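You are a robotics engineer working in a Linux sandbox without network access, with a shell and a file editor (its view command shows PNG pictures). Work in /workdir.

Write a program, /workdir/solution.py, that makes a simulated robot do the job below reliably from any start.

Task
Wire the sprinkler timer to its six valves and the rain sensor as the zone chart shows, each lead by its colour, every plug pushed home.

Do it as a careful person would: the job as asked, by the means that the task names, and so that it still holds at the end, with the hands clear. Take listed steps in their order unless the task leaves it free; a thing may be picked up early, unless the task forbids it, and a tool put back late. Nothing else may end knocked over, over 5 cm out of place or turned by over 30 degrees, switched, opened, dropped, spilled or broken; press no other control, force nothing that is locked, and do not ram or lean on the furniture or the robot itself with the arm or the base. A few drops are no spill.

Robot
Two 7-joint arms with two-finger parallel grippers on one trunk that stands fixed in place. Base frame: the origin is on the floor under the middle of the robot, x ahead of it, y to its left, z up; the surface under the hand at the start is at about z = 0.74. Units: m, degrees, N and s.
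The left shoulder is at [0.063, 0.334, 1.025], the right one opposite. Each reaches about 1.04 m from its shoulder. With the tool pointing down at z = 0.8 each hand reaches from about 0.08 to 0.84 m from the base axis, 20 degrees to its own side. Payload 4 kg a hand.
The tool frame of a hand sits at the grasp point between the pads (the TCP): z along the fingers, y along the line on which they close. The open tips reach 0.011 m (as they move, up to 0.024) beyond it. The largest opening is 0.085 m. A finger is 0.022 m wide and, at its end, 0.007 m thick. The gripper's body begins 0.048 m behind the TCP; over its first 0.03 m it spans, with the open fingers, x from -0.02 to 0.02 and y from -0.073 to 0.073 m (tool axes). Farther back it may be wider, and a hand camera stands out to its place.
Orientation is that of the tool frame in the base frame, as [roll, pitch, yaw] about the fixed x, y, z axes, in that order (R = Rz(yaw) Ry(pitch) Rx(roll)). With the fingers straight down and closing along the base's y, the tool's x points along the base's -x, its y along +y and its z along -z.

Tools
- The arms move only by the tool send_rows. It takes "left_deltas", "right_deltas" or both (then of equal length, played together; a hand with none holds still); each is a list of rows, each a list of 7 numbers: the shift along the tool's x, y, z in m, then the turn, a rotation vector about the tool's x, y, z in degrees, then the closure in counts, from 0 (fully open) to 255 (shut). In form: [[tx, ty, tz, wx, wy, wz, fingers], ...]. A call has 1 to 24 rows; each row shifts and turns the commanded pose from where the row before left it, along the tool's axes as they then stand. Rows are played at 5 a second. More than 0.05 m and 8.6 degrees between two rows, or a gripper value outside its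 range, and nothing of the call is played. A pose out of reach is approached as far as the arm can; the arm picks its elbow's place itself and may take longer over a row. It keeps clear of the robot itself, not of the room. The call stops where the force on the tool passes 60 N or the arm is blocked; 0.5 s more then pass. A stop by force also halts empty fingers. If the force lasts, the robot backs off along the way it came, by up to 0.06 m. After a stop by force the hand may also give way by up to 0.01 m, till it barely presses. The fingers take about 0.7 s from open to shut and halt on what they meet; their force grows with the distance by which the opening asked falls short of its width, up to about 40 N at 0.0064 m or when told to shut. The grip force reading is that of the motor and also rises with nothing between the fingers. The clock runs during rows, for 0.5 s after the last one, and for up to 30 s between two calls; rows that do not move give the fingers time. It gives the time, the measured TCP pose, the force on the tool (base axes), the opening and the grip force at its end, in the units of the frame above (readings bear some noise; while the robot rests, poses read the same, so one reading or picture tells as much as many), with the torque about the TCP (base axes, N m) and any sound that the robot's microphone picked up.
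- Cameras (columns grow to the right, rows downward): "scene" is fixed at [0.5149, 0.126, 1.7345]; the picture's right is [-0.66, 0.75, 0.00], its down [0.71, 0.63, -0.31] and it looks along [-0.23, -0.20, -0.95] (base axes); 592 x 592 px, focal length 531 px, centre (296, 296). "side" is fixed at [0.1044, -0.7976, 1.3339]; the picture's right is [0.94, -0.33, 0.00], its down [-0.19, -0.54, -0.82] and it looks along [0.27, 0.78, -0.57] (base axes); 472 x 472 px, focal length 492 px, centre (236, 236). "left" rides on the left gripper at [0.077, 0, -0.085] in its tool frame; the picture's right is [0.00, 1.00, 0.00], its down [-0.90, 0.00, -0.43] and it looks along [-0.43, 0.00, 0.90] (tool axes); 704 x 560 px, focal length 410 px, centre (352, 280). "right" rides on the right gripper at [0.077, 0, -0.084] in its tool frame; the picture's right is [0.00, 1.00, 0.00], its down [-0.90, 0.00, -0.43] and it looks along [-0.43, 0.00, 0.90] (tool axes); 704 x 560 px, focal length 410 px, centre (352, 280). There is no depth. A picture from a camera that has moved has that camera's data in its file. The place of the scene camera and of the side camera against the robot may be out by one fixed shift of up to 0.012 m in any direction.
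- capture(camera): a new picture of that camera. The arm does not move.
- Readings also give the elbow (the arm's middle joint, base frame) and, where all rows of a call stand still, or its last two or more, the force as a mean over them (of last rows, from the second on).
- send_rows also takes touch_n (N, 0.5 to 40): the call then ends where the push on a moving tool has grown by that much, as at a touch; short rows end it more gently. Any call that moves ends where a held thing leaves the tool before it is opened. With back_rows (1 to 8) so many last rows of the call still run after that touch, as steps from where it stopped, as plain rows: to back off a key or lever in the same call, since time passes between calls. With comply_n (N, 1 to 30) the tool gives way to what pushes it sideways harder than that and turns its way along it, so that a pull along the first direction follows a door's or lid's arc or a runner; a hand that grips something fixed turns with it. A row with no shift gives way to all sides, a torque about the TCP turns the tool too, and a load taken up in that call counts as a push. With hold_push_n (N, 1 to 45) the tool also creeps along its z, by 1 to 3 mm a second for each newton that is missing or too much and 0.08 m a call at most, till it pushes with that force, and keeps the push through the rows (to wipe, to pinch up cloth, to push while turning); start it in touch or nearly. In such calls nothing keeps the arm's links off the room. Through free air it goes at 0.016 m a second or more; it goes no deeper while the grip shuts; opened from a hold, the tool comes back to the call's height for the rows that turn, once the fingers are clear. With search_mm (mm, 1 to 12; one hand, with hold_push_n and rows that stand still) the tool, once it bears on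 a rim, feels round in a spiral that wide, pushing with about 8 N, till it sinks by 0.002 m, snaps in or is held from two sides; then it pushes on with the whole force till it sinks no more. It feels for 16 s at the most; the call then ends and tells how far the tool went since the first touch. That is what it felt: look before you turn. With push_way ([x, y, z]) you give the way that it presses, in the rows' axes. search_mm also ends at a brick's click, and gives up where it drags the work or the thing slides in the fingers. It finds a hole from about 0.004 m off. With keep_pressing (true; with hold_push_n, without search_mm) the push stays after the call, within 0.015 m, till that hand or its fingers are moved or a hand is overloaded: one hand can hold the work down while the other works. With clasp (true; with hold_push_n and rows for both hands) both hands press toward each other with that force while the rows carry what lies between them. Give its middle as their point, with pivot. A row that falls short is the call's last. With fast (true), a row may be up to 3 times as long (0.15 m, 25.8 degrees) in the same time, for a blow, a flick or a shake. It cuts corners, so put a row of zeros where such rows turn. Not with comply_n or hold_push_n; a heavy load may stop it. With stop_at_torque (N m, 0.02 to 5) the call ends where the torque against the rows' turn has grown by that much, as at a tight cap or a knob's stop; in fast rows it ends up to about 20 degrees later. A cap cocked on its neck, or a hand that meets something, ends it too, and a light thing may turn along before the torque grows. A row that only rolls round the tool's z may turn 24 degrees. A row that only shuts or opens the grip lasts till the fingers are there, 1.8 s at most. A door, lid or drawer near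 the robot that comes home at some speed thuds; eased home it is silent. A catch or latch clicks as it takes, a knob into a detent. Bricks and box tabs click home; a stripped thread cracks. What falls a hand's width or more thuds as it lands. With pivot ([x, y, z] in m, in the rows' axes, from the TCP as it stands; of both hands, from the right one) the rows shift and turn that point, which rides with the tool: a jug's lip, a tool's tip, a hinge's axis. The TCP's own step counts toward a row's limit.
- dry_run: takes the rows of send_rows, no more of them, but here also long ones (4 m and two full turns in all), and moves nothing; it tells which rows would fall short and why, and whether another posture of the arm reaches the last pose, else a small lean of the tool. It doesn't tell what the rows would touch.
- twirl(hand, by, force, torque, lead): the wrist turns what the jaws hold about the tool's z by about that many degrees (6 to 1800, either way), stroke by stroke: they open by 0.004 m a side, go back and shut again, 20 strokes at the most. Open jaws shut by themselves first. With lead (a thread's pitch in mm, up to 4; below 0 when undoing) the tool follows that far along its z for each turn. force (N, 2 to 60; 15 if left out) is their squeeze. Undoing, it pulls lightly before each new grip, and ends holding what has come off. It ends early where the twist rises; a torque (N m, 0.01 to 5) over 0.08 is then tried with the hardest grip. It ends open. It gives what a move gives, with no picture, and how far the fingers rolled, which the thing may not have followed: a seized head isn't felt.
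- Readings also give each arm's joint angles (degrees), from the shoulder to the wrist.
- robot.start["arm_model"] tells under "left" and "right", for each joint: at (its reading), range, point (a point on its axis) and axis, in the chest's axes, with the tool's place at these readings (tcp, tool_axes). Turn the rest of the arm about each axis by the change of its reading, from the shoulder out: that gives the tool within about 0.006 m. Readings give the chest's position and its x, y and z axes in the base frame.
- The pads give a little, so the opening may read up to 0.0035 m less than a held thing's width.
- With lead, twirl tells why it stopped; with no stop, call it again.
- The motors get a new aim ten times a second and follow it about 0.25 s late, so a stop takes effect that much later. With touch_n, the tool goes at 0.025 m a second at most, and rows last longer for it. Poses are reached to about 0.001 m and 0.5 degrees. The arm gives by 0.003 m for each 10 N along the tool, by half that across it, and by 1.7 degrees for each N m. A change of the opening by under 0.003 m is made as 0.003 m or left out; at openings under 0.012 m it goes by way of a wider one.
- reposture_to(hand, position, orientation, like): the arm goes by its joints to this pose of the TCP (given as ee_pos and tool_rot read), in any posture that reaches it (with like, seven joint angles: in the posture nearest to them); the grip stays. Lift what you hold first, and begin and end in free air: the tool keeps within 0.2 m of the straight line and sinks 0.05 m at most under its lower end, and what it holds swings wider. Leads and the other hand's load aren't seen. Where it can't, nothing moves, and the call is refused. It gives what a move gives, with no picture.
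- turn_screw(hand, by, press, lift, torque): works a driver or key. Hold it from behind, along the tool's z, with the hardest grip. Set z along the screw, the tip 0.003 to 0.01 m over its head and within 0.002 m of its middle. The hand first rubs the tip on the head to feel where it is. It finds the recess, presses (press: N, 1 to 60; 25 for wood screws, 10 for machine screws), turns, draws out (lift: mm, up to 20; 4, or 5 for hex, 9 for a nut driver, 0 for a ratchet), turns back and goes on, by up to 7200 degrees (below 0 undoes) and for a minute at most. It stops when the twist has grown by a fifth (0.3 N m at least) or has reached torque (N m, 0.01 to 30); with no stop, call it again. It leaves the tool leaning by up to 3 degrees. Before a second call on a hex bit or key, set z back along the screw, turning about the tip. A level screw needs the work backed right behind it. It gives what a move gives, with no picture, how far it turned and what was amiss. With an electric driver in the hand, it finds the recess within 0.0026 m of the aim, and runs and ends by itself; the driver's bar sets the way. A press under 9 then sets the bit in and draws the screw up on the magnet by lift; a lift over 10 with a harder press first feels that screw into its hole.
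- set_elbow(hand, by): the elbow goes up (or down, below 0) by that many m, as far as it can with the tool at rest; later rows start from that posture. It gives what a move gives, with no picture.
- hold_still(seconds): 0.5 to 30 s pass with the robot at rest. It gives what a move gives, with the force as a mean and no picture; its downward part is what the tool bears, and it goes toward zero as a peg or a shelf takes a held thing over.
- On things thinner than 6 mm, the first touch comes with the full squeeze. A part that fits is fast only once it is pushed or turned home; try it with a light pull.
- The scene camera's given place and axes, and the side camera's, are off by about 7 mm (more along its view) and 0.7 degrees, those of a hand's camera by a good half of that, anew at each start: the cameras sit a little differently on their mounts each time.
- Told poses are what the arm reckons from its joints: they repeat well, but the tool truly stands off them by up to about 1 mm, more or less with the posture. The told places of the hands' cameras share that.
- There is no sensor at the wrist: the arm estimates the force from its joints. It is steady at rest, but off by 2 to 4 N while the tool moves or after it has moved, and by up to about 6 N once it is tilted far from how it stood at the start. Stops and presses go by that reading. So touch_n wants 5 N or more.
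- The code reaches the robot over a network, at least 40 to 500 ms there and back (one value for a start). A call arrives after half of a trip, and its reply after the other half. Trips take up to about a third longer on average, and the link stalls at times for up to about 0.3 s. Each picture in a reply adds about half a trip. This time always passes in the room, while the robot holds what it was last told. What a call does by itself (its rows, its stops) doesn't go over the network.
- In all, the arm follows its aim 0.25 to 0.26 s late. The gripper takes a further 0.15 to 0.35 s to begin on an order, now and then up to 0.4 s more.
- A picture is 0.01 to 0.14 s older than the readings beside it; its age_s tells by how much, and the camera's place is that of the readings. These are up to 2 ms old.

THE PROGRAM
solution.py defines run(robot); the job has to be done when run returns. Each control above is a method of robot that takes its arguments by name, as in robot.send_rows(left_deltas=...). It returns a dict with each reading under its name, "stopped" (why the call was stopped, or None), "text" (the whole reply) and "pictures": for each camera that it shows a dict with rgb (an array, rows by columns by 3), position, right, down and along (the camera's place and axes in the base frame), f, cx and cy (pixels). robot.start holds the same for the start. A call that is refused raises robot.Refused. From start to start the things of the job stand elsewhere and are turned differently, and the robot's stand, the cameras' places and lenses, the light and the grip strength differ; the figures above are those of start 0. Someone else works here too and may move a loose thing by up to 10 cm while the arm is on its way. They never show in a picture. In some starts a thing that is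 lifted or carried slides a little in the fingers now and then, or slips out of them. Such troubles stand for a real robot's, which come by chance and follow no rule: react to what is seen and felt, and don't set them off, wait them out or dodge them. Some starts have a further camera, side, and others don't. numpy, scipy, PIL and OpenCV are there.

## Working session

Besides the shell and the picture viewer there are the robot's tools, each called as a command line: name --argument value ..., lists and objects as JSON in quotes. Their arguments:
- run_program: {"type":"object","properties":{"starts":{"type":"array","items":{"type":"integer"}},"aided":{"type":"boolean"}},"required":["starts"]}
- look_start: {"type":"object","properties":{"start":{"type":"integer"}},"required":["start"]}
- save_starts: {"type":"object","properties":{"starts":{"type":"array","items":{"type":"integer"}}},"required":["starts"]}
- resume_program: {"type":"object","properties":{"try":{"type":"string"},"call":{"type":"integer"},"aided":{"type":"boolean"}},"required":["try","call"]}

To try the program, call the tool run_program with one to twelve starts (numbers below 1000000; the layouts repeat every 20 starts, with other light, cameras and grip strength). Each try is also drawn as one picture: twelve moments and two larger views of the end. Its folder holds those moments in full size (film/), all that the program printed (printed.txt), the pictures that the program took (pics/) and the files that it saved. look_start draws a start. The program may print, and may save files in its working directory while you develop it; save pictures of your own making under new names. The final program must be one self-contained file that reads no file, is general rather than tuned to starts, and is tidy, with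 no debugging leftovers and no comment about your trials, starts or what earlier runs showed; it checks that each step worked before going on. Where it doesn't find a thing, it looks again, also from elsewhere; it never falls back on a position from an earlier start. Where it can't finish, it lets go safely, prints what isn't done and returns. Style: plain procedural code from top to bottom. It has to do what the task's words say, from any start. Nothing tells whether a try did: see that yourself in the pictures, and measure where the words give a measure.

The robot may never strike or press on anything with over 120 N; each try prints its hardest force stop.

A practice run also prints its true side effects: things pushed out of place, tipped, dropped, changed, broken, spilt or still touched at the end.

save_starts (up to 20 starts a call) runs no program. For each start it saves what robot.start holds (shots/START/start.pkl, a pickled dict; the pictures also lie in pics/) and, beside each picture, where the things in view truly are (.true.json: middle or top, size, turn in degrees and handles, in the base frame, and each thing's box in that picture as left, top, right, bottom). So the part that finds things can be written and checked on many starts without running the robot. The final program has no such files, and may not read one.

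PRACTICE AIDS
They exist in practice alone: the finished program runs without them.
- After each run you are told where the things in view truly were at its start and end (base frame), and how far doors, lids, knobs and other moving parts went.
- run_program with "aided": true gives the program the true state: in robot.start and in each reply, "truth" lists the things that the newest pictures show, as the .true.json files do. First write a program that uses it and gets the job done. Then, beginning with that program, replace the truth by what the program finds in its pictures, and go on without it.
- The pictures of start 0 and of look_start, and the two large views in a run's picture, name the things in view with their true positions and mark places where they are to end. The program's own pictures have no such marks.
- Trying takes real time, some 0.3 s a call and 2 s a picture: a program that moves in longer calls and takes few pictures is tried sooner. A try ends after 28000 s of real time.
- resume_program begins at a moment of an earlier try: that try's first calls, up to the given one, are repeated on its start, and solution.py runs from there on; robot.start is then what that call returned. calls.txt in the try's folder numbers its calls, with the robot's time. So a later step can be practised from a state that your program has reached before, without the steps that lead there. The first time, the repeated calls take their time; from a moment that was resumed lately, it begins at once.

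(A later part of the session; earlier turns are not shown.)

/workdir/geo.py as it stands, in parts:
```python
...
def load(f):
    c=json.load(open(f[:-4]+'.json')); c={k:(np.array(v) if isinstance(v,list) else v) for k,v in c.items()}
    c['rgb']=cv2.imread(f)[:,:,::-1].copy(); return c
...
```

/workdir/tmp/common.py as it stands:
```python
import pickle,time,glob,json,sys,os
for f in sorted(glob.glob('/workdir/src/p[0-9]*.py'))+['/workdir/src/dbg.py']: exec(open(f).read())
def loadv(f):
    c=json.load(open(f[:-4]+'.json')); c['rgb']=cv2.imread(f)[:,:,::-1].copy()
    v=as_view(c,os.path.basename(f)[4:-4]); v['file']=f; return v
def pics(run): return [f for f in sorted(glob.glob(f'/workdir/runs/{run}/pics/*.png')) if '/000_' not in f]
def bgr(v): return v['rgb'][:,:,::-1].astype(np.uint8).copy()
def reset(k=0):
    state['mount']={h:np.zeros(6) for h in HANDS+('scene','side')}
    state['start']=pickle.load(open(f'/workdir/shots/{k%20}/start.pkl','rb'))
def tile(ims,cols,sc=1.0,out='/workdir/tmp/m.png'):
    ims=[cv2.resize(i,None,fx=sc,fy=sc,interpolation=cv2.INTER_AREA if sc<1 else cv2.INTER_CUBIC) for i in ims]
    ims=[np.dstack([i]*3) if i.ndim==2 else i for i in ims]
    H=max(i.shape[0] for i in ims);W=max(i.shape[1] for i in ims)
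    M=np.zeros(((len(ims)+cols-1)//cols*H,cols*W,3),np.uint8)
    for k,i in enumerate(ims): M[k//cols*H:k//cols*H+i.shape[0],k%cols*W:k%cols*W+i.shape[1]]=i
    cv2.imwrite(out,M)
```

```bash
cd /workdir && for s in 22 36 38 39; do echo == $s; grep -E "LEAD|SEAT|PUSH|DANGLE|INHAND \[\(" runs/013_start$s/printed.txt | awk '/INHAND/{sub(/.*INHAND/,"IH"); last=$0; next} {if($1=="SEAT") printf "%s  | %s\n", substr($0,1,60), last; else print substr($0,1,18), ($1=="DANGLE"? substr($0,length($0)-18):substr($0,18,50))}'; done | head -150
```

```text
== 22
==== LEAD purple 
DANGLE 0.3304 gues     ] [10. -0. 15.]
SEAT 0 [-0.3263  0.0278  1.8213] True [-1.7, -1.0, -1.1]  | 
SEAT 0 [0.5326 0.1526 7.7213] True [-1.0, 0.8, -1.1]  | 
==== LEAD green 
DANGLE 0.9563 gues -0.    ] [3. 0. 6.]
SEAT 0 [-0.3864  0.2857  3.1213] True [-0.4, 0.1, -1.9]  | IH [('l', [0.0, 0.0, 24.0]), ('r', [-14.0, 0.0, 8.0])]
SEAT 0 [-2.001  -0.3174  2.3213] True [-1.2, -0.2, 0.2]  | IH [('l', [-1.0, -0.0, 22.0])]
==== LEAD orange 
DANGLE 0.9816 gues  ] [-14.   0. -12.]
SEAT 0 [0.3003 0.3998 3.3213] True [-0.8, -0.2, -0.5]  | IH [('r', [-15.0, -0.0, 4.0]), ('l', [0.0, 0.0, 23.0])]
SEAT 0 [-2.6758 -0.8399  3.8213] False [-1.1, 0.3, -1.6]  | IH [('l', [1.0, 0.0, 22.0])]
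PUSH 0 [-2.7758 -1 1.2399  3.4213] False
SEAT 1 [-0.9758 -0.0399  1.3213] True [-0.3, 0.3, -1.1]  | IH [('l', [0.0, -0.0, 23.0])]
==== LEAD blue 
DANGLE 0.9591 gues     ] [ 4. -0.  1.]
SEAT 0 [-1.5949  1.4482  5.1621] False [1.6, -1.4, 0.9]  | IH [('l', [0.0, -0.0, 23.0])]
PUSH 0 [-1.5949  1 1.5482 -0.1379] True
SEAT 0 [1.2737 1.66   0.2621] True [2.0, -3.8, 0.8]  | IH [('l', [0.0, -0.0, 23.0])]
==== LEAD white 
DANGLE 0.6309 gues  ] [  7.  -0. -22.]
SEAT 0 [-1.4081  1.2622 -1.4379] True [2.1, -0.7, 0.9]  | IH [('r', [1.0, -1.0, 19.0]), ('l', [-12.0, -0.0, 6.0])]
SEAT 0 [0.1989 1.1375 8.3621] False [1.1, -3.3, 2.2]  | IH [('r', [-2.0, -1.0, 24.0])]
PUSH 0 [0.5989 1.9 9375 5.2621] False
SEAT 1 [0.2989 1.3375 5.5621] True [2.7, -3.8, 0.0]  | IH [('r', [-2.0, -0.0, 24.0])]
==== LEAD red 
DANGLE 0.9684 gues     ] [-4.  0. -4.]
SEAT 0 [-2.9551  0.4062 -0.7379] True [2.2, -3.2, 0.5]  | IH [('r', [-1.0, -1.0, 18.0]), ('l', [-15.0, -0.0, 8.0])]
SEAT 0 [1.1485 1.4824 3.1621] True [2.0, -2.0, -0.2]  | IH [('r', [-3.0, -1.0, 24.0])]
==== LEAD yellow 
DANGLE 0.9309 gues     ] [-2. -0.  6.]
SEAT 0 [-0.0448  1.7899  0.3621] True [3.0, -1.2, 0.0]  | IH [('r', [-1.0, -0.0, 21.0]), ('l', [-15.0, 0.0, 8.0])]
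SEAT 0 [0.0834 0.8123 8.2621] False [3.6, -2.0, 0.8]  | IH [('r', [-2.0, -0.0, 24.0])]
PUSH 0 [0.0834 1.5 5123 3.1621] True
== 36
==== LEAD purple 
DANGLE 0.3084 gues     ] [-2. -0. 10.]
SEAT 0 [-0.4118 -0.2355 -0.6878] True [0.2, -1.8, 0.4]  | 
SEAT 0 [ 2.0748 -0.7879  6.0122] True [1.0, -1.5, 0.5]  | 
==== LEAD green 
DANGLE 0.9583 gues  -0.] [-4.  0.  6.]
SEAT 0 [0.2032 0.4655 5.5122] False [-0.9, -3.9, -0.6]  | IH [('l', [-3.0, 0.0, 22.0]), ('r', [-13.0, 0.0, 6.0])]
PUSH 0 [ 0.8032  0 0.5655 -0.9878] True
SEAT 0 [ 0.6997 -0.153   1.5122] True [-0.1, -2.7, 0.7]  | IH [('l', [-2.0, -0.0, 23.0])]
==== LEAD orange 
DANGLE 0.9486 gues     ] [-8. -0. -5.]
SEAT 0 [1.3982 0.1985 0.1122] True [1.1, -3.6, 0.6]  | IH [('l', [-3.0, 0.0, 21.0]), ('r', [-13.0, 0.0, 8.0])]
SEAT 0 [ 0.331  -0.2042  4.7122] True [0.0, -3.9, 0.8]  | IH [('l', [-1.0, 1.0, 26.0])]
==== LEAD blue 
DANGLE 0.9634 gues  0.    ] [0. 0. 1.]
SEAT 0 [-1.1845 -0.9988  0.8292] True [-0.3, -1.0, -0.9]  | IH [('l', [-1.0, 1.0, 26.0])]
SEAT 0 [0.3245 0.1501 5.7292] False [0.7, 1.0, -1.1]  | IH [('l', [-1.0, 1.0, 26.0])]
PUSH 0 [ 0.2245  0 0.2501 -6.2708] True
==== LEAD white 
DANGLE 0.6993 gues     ] [-2.  0. -3.]
SEAT 0 [ 0.0105 -0.1658 -0.1708] True [0.3, 0.2, -0.5]  | IH [('r', [0.0, -0.0, 20.0]), ('l', [-11.0, -1.0, 7.0])]
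SEAT 0 [-0.3442  0.2989  4.5292] True [0.3, -0.3, -1.4]  | IH [('r', [0.0, 0.0, 26.0])]
==== LEAD red 
DANGLE 0.9736 gues .   ] [-1.  0. -3.]
SEAT 0 [-0.6696  0.6021  0.8292] True [1.9, -1.5, -0.4]  | IH [('r', [0.0, 0.0, 22.0]), ('l', [-16.0, 0.0, 7.0])]
SEAT 0 [ 0.6932  0.9013 -0.5708] True [0.5, -0.3, -0.8]  | IH [('r', [-1.0, -0.0, 21.0])]
==== LEAD yellow 
DANGLE 0.9677 gues  ] [-11.  -0.  -2.]
SEAT 0 [-1.7795 -0.7319  4.9292] False [-0.8, -0.9, -0.7]  | IH [('l', [-16.0, -0.0, 4.0]), ('r', [1.0, -0.0, 21.0])]
PUSH 0 [-1.3795 -0 0.2319 -1.7708] True
SEAT 0 [ 0.6807  0.7338 -0.1708] True [-0.1, -1.8, -0.3]  | IH [('r', [-0.0, 0.0, 21.0])]
== 38
==== LEAD purple 
DANGLE 0.9765 gues     ] [ 3.  0. -1.]
SEAT 0 [-1.6107 -1.033  -1.3816] True [4.8, 2.3, -2.7]  | 
SEAT 0 [-0.2616 -0.8003  1.0184] True [3.2, 3.0, -1.8]  | 
==== LEAD green 
DANGLE 0.9628 gues     ] [ 2. -0.  8.]
SEAT 0 [-0.345  -0.6534  0.3184] True [2.9, 1.8, -1.7]  | IH [('l', [0.0, 1.0, 22.0]), ('r', [-13.0, -1.0, 8.0])]
SEAT 0 [ 0.089  -1.6305  1.8184] True [3.0, 2.2, -1.5]  | IH [('l', [0.0, 1.0, 23.0])]
==== LEAD orange 
DANGLE 0.953 guess     ] [-1.  0. -2.]
SEAT 0 [-1.3323 -0.8826  5.2184] False [3.9, 2.9, -1.4]  | IH [('l', [1.0, 0.0, 21.0]), ('r', [-13.0, -0.0, 9.0])]
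PUSH 0 [-1.0323 -0 0.6826 -0.5816] True
SEAT 0 [-0.3181 -2.4799  5.7184] True [3.5, 2.7, -2.3]  | IH [('l', [0.0, 1.0, 26.0])]
==== LEAD blue 
DANGLE 0.9458 gues  0.    ] [1. 0. 2.]
SEAT 0 [-2.2741 -0.0759 -1.9011] True [-0.2, 3.9, 3.0]  | IH [('l', [0.0, 1.0, 26.0])]
SEAT 0 [-1.4766  0.0761  2.5989] True [-1.8, 2.3, 3.4]  | IH [('l', [0.0, 1.0, 26.0])]
==== LEAD white 
DANGLE 0.5147 gues     ] [-6. -0. 21.]
SEAT 0 [-1.7627 -0.1691 -1.0011] True [-1.9, 2.3, 3.9]  | IH [('r', [0.0, 0.0, 20.0]), ('l', [-10.0, 1.0, 7.0])]
SEAT 0 [ 1.2164 -0.6733  4.3989] True [-1.4, 1.0, 4.0]  | IH [('r', [-1.0, 0.0, 25.0])]
==== LEAD red 
DANGLE 0.95 guess      ] [-5.  0. -5.]
SEAT 0 [-0.0085 -0.0963 -1.0011] True [-2.9, 2.7, 1.9]  | IH [('r', [-2.0, 0.0, 20.0]), ('l', [-16.0, 1.0, 6.0])]
SEAT 0 [-0.5695 -0.0744 -1.0011] True [-1.5, 2.3, 2.8]  | IH [('r', [-1.0, -0.0, 21.0])]
==== LEAD yellow 
DANGLE 0.9094 gues  ] [-14.  -0.  -4.]
SEAT 0 [-1.2856 -0.2827 -0.7011] True [-2.4, 1.6, 4.1]  | IH [('l', [-17.0, 1.0, 8.0]), ('r', [-0.0, 0.0, 20.0])]
SEAT 0 [-0.3409 -0.2074 -1.2011] True [-2.7, -0.4, 2.1]  | IH [('r', [-1.0, 0.0, 19.0])]
== 39
==== LEAD purple 
DANGLE 0.4173 gues     ] [-4. -0. 18.]
SEAT 0 [0.3709 0.1375 0.0002] True [-2.5, 2.7, 1.0]  | 
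SEAT 0 [0.2783 0.1685 4.9002] True [-2.6, 2.6, 2.0]  | 
==== LEAD green 
DANGLE 0.942 guess     ] [-4.  0. 11.]
SEAT 0 [ 0.5101 -0.0526  0.0002] True [-2.4, 1.6, 1.2]  | IH [('l', [-0.0, -1.0, 19.0]), ('r', [-11.0, 0.0, 7.0])]
SEAT 0 [-0.2563  0.285   4.7002] True [-1.8, 1.4, 1.4]  | IH [('l', [1.0, -1.0, 25.0])]
==== LEAD orange 
DANGLE 0.9935 gues  ] [-10.  -0. -11.]
SEAT 0 [1.097  0.3441 0.1002] True [-2.9, 1.6, 1.6]  | IH [('r', [-14.0, 0.0, 0.0]), ('l', [-1.0, -0.0, 20.0])]
SEAT 0 [0.4696 0.2726 2.2002] True [-2.4, 3.1, 1.1]  | IH [('l', [-0.0, -0.0, 22.0])]
==== LEAD blue 
DANGLE 0.8972 gues     ] [-4.  0.  3.]
SEAT 0 [ 1.7338 -2.895  -0.353 ] True [1.3, 2.0, -0.2]  | IH [('l', [-0.0, -0.0, 22.0])]
SEAT 0 [1.65   0.9508 3.047 ] True [2.6, -0.7, 0.2]  | IH [('l', [-0.0, -0.0, 22.0])]
==== LEAD white 
DANGLE 0.5285 gues  ] [-23.  -0. -13.]
SEAT 0 [ 1.4207 -1.1983 -0.553 ] True [1.9, 0.3, 0.2]  | IH [('r', [-1.0, 1.0, 19.0]), ('l', [-11.0, 0.0, 10.0])]
SEAT 0 [-0.024  -1.1615  3.847 ] True [1.4, 0.7, -0.5]  | IH [('r', [0.0, 0.0, 24.0])]
==== LEAD red 
DANGLE 0.9637 gues     ] [-3.  0. -3.]
SEAT 0 [ 1.173  -0.8851  0.747 ] True [1.9, 1.2, 0.2]  | IH [('r', [-1.0, -0.0, 20.0]), ('l', [-15.0, 1.0, 7.0])]
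SEAT 0 [-0.3759 -0.7368  0.347 ] True [2.3, 0.7, 0.4]  | IH [('r', [1.0, 0.0, 19.0])]
==== LEAD yellow 
DANGLE 0.9069 gues  0.    ] [0. 0. 6.]
SEAT 0 [ 1.4468 -1.1917  2.347 ] True [1.1, 0.9, 0.5]  | IH [('r', [-1.0, -0.0, 22.0]), ('l', [-14.0, 0.0, 7.0])]
SEAT 0 [-0.2586  0.0549  2.647 ] True [2.4, 1.2, 1.7]  | IH [('r', [1.0, -0.0, 21.0])]
```

```bash
cd /workdir && for s in 22 39; do echo == $s; grep -B2 -A9 DANGLE runs/013_start$s/printed.txt | grep -E "DANGLE|  T |send" | sed -E 's/ q \[.*//; s/across.*\] \[/ D[/' | cut -c1-170; done | head -120
```

```text
== 22
        T [] INHAND []
DANGLE 0.3304 guess [ 0.4548 -0.3833  0.884 ]  D[10. -0. 15.]
  #62 157.4 send r [0.418, -0.436, 0.8703] [56, 90, 111] F [-2.0, 0.9, -0.3] w 0.0849
        T [] INHAND []
  #64 160.3 send r [0.4512, -0.387, 0.8696] [50, 90, 105] F [-1.4, -1.2, -0.5] w 0.0849
  #65 162.7 send r [0.4511, -0.3874, 0.8697] [53, 90, 107] F [-1.5, -1.2, -0.4] w 0.0127
        T [] INHAND []
  #67 166.3 send r [0.4517, -0.3877, 1.0134] [-180, 50, -125] F [0.4, 0.5, -2.6] w 0.0127
        T [([0.43, -0.43, 1.173], 56), ([0.389, -0.386, 0.89], 3)] INHAND [('l', [-1.0, 0.0, 23.0])]
DANGLE 0.9563 guess [ 0.3858 -0.3863  0.884 ]  D[3. 0. 6.]
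  #133 311.3 send r [0.3418, -0.4337, 0.8761] [14, 90, 59] F [-1.6, 1.7, 0.3] w 0.0853
        T [([0.43, -0.43, 1.173], 56), ([0.388, -0.386, 0.89], 3)] INHAND [('l', [-0.0, -0.0, 24.0])]
  #135 314.2 send r [0.3842, -0.3926, 0.8758] [-154, 90, -109] F [-1.1, 0.5, 0.6] w 0.0853
  #136 316.3 send r [0.3843, -0.3924, 0.876] [-163, 90, -118] F [-1.2, 0.4, 0.7] w 0.0127
        T [([0.43, -0.43, 1.173], 56), ([0.39, -0.386, 0.89], 2)] INHAND [('l', [-0.0, -0.0, 24.0]), ('r', [-14.0, 0.0, 9.0])]
  #138 319.8 send r [0.3843, -0.392, 1.0126] [180, 50, -135] F [1.1, -0.3, -1.2] w 0.0127
        T [([0.393, -0.353, 0.873], 4), ([0.45, -0.404, 1.174], 56)] INHAND [('l', [-0.0, -0.0, 23.0])]
DANGLE 0.9816 guess [ 0.4027 -0.3643  0.884 ]  D[-14.   0. -12.]
  #204 473.5 send r [0.3503, -0.4046, 0.8578] [28, 90, 78] F [-1.3, 0.6, 1.5] w 0.0853
        T [([0.394, -0.361, 0.872], 3), ([0.45, -0.404, 1.174], 56)] INHAND [('l', [-0.0, 0.0, 23.0])]
  #206 476.4 send r [0.3878, -0.3585, 0.8582] [21, 90, 71] F [-0.2, -0.5, 1.0] w 0.0853
  #207 478.7 send r [0.3882, -0.3594, 0.858] [36, 90, 86] F [-0.3, 0.8, 1.4] w 0.0127
        T [([0.391, -0.357, 0.873], 3), ([0.45, -0.404, 1.174], 56)] INHAND [('r', [-15.0, -1.0, 4.0]), ('l', [-0.0, 0.0, 23.0])]
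  #209 482.4 send r [0.3884, -0.3592, 1.013] [180, 50, -130] F [-1.1, 0.8, -1.1] w 0.0127
        T [] INHAND []
DANGLE 0.9591 guess [0.4919 0.1034 0.884 ]  D[ 4. -0.  1.]
  #281 646.2 send l [0.5063, 0.1672, 0.8701] [33, 90, -67] F [4.5, -4.8, 2.4] w 0.0849
        T [] INHAND []
  #283 649.1 send l [0.4974, 0.1074, 0.8717] [-166, 90, 94] F [6.2, -2.2, -0.6] w 0.0849
  #284 651.2 send l [0.4975, 0.1078, 0.8718] [-169, 90, 91] F [6.4, -2.2, -0.7] w 0.0133
        T [] INHAND []
  #286 655.1 send l [0.4973, 0.1078, 1.0124] [-180, 50, 80] F [2.4, -1.5, 1.2] w 0.0133
        T [([0.48, 0.088, 1.176], 56), ([0.42, 0.097, 0.881], 3)] INHAND [('r', [-1.0, -1.0, 18.0])]
DANGLE 0.6309 guess [0.4239 0.0964 0.884 ]  D[  7.  -0. -22.]
  #352 814.5 send l [0.4358, 0.1607, 0.8696] [64, 90, -36] F [4.9, -1.4, 1.8] w 0.0853
        T [([0.48, 0.088, 1.176], 56), ([0.42, 0.097, 0.881], 3)] INHAND [('r', [-0.0, -1.0, 18.0])]
  #354 817.4 send l [0.4244, 0.1015, 0.8697] [80, 90, -20] F [4.6, -3.6, 2.3] w 0.0853
  #355 819.5 send l [0.4245, 0.1015, 0.8697] [-96, 90, 164] F [4.5, -3.7, 2.4] w 0.0133
        T [([0.48, 0.088, 1.176], 56), ([0.424, 0.095, 0.881], 2)] INHAND [('r', [-0.0, -1.0, 18.0]), ('l', [-11.0, 1.0, 6.0])]
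  #357 823.2 send l [0.4241, 0.1014, 1.0136] [-180, 50, 80] F [3.3, -2.4, 0.3] w 0.0127
        T [([0.411, 0.083, 1.175], 55), ([0.351, 0.092, 0.882], 3)] INHAND [('r', [-1.0, 0.0, 19.0])]
DANGLE 0.9684 guess [0.3549 0.0934 0.884 ]  D[-4.  0. -4.]
  #429 996.7 send l [0.3625, 0.1577, 0.8652] [-15, 90, -115] F [4.6, -2.5, 2.4] w 0.0853
        T [([0.411, 0.083, 1.175], 55), ([0.351, 0.092, 0.882], 3)] INHAND [('r', [-2.0, 0.0, 19.0])]
  #431 999.6 send l [0.3517, 0.0994, 0.8669] [-16, 90, -116] F [5.1, -1.3, -0.2] w 0.0853
  #432 1002.4 send l [0.3519, 0.0997, 0.8669] [-45, 90, -145] F [5.2, -1.3, -0.2] w 0.0127
        T [([0.411, 0.083, 1.175], 55), ([0.35, 0.092, 0.882], 2)] INHAND [('r', [-2.0, 0.0, 19.0]), ('l', [-15.0, -1.0, 8.0])]
  #434 1006.1 send l [0.3516, 0.0991, 1.0118] [179, 50, 80] F [2.0, -1.2, -0.3] w 0.0127
        T [([0.361, 0.083, 1.174], 54), ([0.301, 0.091, 0.89], 3)] INHAND [('r', [-2.0, -0.0, 21.0])]
DANGLE 0.9309 guess [0.3023 0.0925 0.884 ]  D[-2. -0.  6.]
  #499 1156.2 send l [0.3115, 0.1566, 0.8757] [67, 90, -33] F [5.2, -4.6, 0.7] w 0.0853
        T [([0.361, 0.083, 1.174], 54), ([0.301, 0.091, 0.89], 3)] INHAND [('r', [-2.0, -1.0, 21.0])]
  #501 1159.1 send l [0.3011, 0.0985, 0.876] [-81, 90, 178] F [6.9, -2.9, -0.6] w 0.0853
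  #502 1161.2 send l [0.301, 0.0985, 0.876] [-84, 90, 176] F [6.7, -2.9, -0.6] w 0.0127
        T [([0.361, 0.083, 1.174], 54), ([0.3, 0.091, 0.891], 2)] INHAND [('r', [-2.0, -1.0, 21.0]), ('l', [-15.0, 0.0, 8.0])]
  #504 1164.7 send l [0.3004, 0.0978, 1.0134] [179, 50, 80] F [1.8, -3.4, 0.1] w 0.0127
== 39
        T [] INHAND []
DANGLE 0.4173 guess [ 0.4327 -0.3839  0.884 ]  D[-4. -0. 18.]
  #61 132.8 send r [0.3957, -0.4373, 0.8696] [108, 90, 164] F [0.7, -0.4, 1.9] w 0.0851
        T [] INHAND []
  #63 134.9 send r [0.4305, -0.3882, 0.8701] [-93, 90, -38] F [-0.3, -0.5, 2.6] w 0.0851
  #64 136.8 send r [0.4304, -0.3883, 0.87] [85, 90, 140] F [-0.2, -0.8, 2.5] w 0.0131
        T [] INHAND []
  #66 139.8 send r [0.4302, -0.3885, 1.0133] [-180, 50, -125] F [-0.3, 0.7, 0.6] w 0.0129
        T [([0.444, -0.409, 1.176], 56), ([0.398, -0.368, 0.893], 2)] INHAND [('l', [-0.0, -1.0, 20.0])]
DANGLE 0.942 guess [ 0.3993 -0.3717  0.884 ]  D[-4.  0. 11.]
  #131 261.4 send r [0.3539, -0.4189, 0.8809] [63, 90, 113] F [0.5, -0.9, 2.5] w 0.0851
        T [([0.444, -0.409, 1.176], 56), ([0.4, -0.369, 0.892], 3)] INHAND [('l', [-0.0, -1.0, 19.0])]
  #133 263.5 send r [0.3935, -0.3727, 0.8812] [68, 90, 119] F [0.3, -0.5, 1.4] w 0.0851
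  #134 265.4 send r [0.3933, -0.3728, 0.8812] [75, 90, 125] F [0.4, -0.5, 1.5] w 0.0129
        T [([0.444, -0.409, 1.176], 56), ([0.398, -0.368, 0.892], 2)] INHAND [('l', [-0.0, -1.0, 19.0]), ('r', [-11.0, -1.0, 7.0])]
  #136 268.2 send r [0.3928, -0.3736, 1.0127] [-180, 50, -130] F [0.1, -1.1, 1.6] w 0.0129
        T [([0.382, -0.365, 0.873], 2), ([0.441, -0.402, 1.174], 56)] INHAND [('l', [-2.0, -0.0, 20.0])]
DANGLE 0.9935 guess [ 0.3963 -0.3634  0.884 ]  D[-10.  -0. -11.]
  #201 389.9 send r [0.347, -0.4069, 0.8583] [142, 90, -168] F [0.1, -1.1, 2.8] w 0.0851
        T [([0.385, -0.359, 0.873], 3), ([0.441, -0.402, 1.174], 56)] INHAND [('l', [-2.0, -0.0, 20.0])]
  #203 392.0 send r [0.3862, -0.3607, 0.8597] [-48, 90, 2] F [-0.4, -1.2, 1.1] w 0.0851
  #204 394.5 send r [0.386, -0.3608, 0.8596] [-47, 90, 4] F [-0.4, -1.2, 1.1] w 0.0129
        T [([0.386, -0.361, 0.873], 2), ([0.441, -0.402, 1.174], 56)] INHAND [('r', [-13.0, -0.0, -0.0]), ('l', [-1.0, -0.0, 20.0])]
  #206 397.4 send r [0.3856, -0.3603, 1.0123] [-179, 50, -129] F [-0.9, 0.3, 0.5] w 0.0129
        T [] INHAND []
DANGLE 0.8972 guess [0.4768 0.0996 0.884 ]  D[-4.  0.  3.]
  #271 518.1 send l [0.4841, 0.1638, 0.873] [16, 90, -84] F [1.5, 1.2, 0.9] w 0.0851
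        T [] INHAND []
  #273 520.2 send l [0.4743, 0.1053, 0.8732] [35, 90, -65] F [1.5, 1.7, -0.5] w 0.0851
  #274 521.8 send l [0.4742, 0.1055, 0.8731] [16, 90, -84] F [2.6, 1.3, 0.9] w 0.0129
        T [] INHAND []
  #276 524.5 send l [0.4747, 0.1054, 1.0129] [180, 50, 80] F [0.8, 0.8, 0.0] w 0.0129
        T [([0.466, 0.087, 1.176], 55), ([0.406, 0.095, 0.882], 3)] INHAND [('r', [-1.0, -0.0, 19.0])]
DANGLE 0.5285 guess [0.4088 0.0976 0.884 ]  D[-23.  -0. -13.]
  #341 652.1 send l [0.4202, 0.1609, 0.8695] [94, 90, -6] F [2.7, 2.1, 2.2] w 0.0849
        T [([0.466, 0.087, 1.176], 55), ([0.405, 0.095, 0.882], 3)] INHAND [('r', [-1.0, -0.0, 19.0])]
  #343 654.2 send l [0.41, 0.1031, 0.8704] [152, 90, 52] F [3.5, 0.3, 1.2] w 0.0849
  #344 655.8 send l [0.4101, 0.103, 0.8704] [154, 90, 54] F [3.5, 0.4, 1.2] w 0.0131
        T [([0.466, 0.087, 1.176], 55), ([0.409, 0.094, 0.882], 2)] INHAND [('r', [-1.0, -0.0, 19.0]), ('l', [-12.0, 0.0, 9.0])]
  #346 658.7 send l [0.4102, 0.1031, 1.0127] [-180, 50, 80] F [1.8, 0.7, 0.5] w 0.0131
        T [([0.398, 0.086, 1.176], 56), ([0.338, 0.095, 0.882], 3)] INHAND [('r', [-1.0, -0.0, 20.0])]
DANGLE 0.9637 guess [0.3398 0.0966 0.884 ]  D[-3.  0. -3.]
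  #411 779.4 send l [0.3483, 0.1601, 0.8675] [56, 90, -44] F [3.9, 1.9, 0.9] w 0.0851
        T [([0.398, 0.086, 1.176], 56), ([0.338, 0.095, 0.882], 3)] INHAND [('r', [-1.0, -0.0, 20.0])]
  #413 781.5 send l [0.3385, 0.1022, 0.8664] [59, 90, -41] F [3.9, 1.5, 1.4] w 0.0851
  #414 783.3 send l [0.3383, 0.1021, 0.8665] [62, 90, -38] F [3.8, 1.5, 1.4] w 0.0129
        T [([0.398, 0.086, 1.175], 56), ([0.337, 0.095, 0.882], 2)] INHAND [('r', [-1.0, -0.0, 20.0]), ('l', [-15.0, -0.0, 7.0])]
  #416 786.2 send l [0.3377, 0.1019, 1.0131] [180, 50, 80] F [1.9, 0.6, 0.5] w 0.0129
        T [([0.367, 0.089, 1.175], 54), ([0.307, 0.098, 0.891], 3)] INHAND [('r', [0.0, 0.0, 22.0])]
DANGLE 0.9069 guess [0.3064 0.0995 0.884 ]  D[0. 0. 6.]
  #481 905.8 send l [0.3176, 0.1628, 0.8754] [51, 90, -49] F [2.7, 1.9, 0.6] w 0.0851
        T [([0.367, 0.089, 1.175], 54), ([0.307, 0.097, 0.891], 3)] INHAND [('r', [0.0, 0.0, 22.0])]
  #483 907.9 send l [0.3071, 0.1046, 0.8765] [-149, 90, 111] F [1.9, 2.4, 0.1] w 0.0851
  #484 910.4 send l [0.3071, 0.1049, 0.8765] [-92, 90, 168] F [1.9, 2.5, 0.1] w 0.0129
        T [([0.367, 0.089, 1.175], 54), ([0.306, 0.098, 0.891], 2)] INHAND [('r', [0.0, 0.0, 22.0]), ('l', [-15.0, 0.0, 7.0])]
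  #486 913.1 send l [0.3067, 0.1047, 1.0127] [180, 50, 80] F [2.4, 1.6, -0.8] w 0.0129
```

```bash
cd /workdir && cat > tmp/d3.py <<'EOF'
exec(open('/workdir/tmp/common.py').read())
fs=[f for f in sorted(glob.glob(f'/workdir/keep/016_start22/pics/*.png')) if '/000_' not in f]
tile([cv2.imread(f) for f in fs[8:16]+fs[20:28]],4,0.6)
P=[]
for k in range(20):
    s=pickle.load(open(f'/workdir/shots/{k}/start.pkl','rb'))
    P.append(s['left_ee_pos']+s['right_ee_pos']+s['left_tool_rot']+s['right_tool_rot'])
P=np.array(P); print(P.min(0),P.max(0)); print(list(s.keys()))
L=pickle.load(open('/workdir/tmp/layouts.pkl','rb')); print(type(L)); 
print(L[0] if not isinstance(L,dict) else list(L.items())[0])
EOF
python tmp/d3.py | cut -c1-3000; grep -h FOLLOW runs/013*/printed.txt | awk '{print $2}' | sort | head -8 | tr '\n' ' '; grep -h -o "\['[^]]*\]" runs/01[1-6]*/printed.txt | sed -E 's/[0-9.]+/N/g' | sort | uniq -c | sort -rn | head -30
```

```text
[   0.3733   -0.0485    0.9952    0.3982   -0.5491    1.0095 -180.       -0.1    -180.     -180.        0.     -180.    ] [  0.5424   0.261    1.1021   0.5177  -0.1079   1.0977 180.       0.1    180.     180.       0.3    180.    ]
['stopped', 'text', 'time_s', 'left_ee_pos', 'left_tool_rot', 'left_contact_force', 'left_wrist_torque', 'left_width', 'left_gripper_force', 'left_joint angles', 'left_elbow', 'right_ee_pos', 'right_tool_rot', 'right_contact_force', 'right_wrist_torque', 'right_width', 'right_gripper_force', 'right_joint angles', 'right_elbow', 'chest position', 'chest axes', 'pictures', 'arm_model']
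<class 'dict'>
(0, {'orange lead': {(0.365, -0.431, 0.752)}, 'orange plug': {(0.378, -0.33, 0.755), (0.342, -0.331, 0.755)}, 'yellow lead': {(0.319, 0.238, 0.752)}, 'yellow plug': {(0.301, 0.138, 0.755), (0.337, 0.138, 0.755)}, 'red lead': {(0.387, 0.239, 0.752)}, 'red plug': {(0.369, 0.138, 0.755), (0.405, 0.138, 0.755)}, 'white lead': {(0.454, 0.239, 0.752)}, 'white plug': {(0.437, 0.138, 0.755), (0.473, 0.139, 0.755)}, 'green lead': {(0.433, -0.427, 0.752)}, 'green plug': {(0.446, -0.326, 0.755), (0.41, -0.328, 0.755)}, 'blue lead': {(0.523, 0.239, 0.752)}})
0.6288 0.6431 0.6449 0.6633 0.6673 0.6851 0.6873 0.6942      25 ['the left tool went since the first touch: [N, N, -N]
     18 ['the right tool went since the first touch: [N, -N, -N]
     17 ['stops so far: N, the hardest at N N']
     14 ['the right tool went since the first touch: [-N, -N, -N]
     13 ['the right tool went since the first touch: [N, N, -N]
     13 ['the left tool went since the first touch: [-N, N, -N]
     13 ['heard: snap']
     10 ['the left tool went since the first touch: [-N, -N, -N]
      7 ['the right tool went since the first touch: [-N, N, -N]
      6 ['the left tool went since the first touch: [N, -N, -N]
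      3 ['heard: pop']
      2 ['the right tool went since the first touch: [-N, N, N]
      2 ['stops so far: N, the hardest at N N', 'stopped in row N (right hand): the force on the tool passed its limit at N N (the readings are from after the stop); the commanded pose is ']
      1 ['the right tool went since the first touch: [N, -N, N]
      1 ['right hand out of reach, approached as far as the arm can: row N (row N: joint N at its end (N is at the shoulder); short by N m and N']
```

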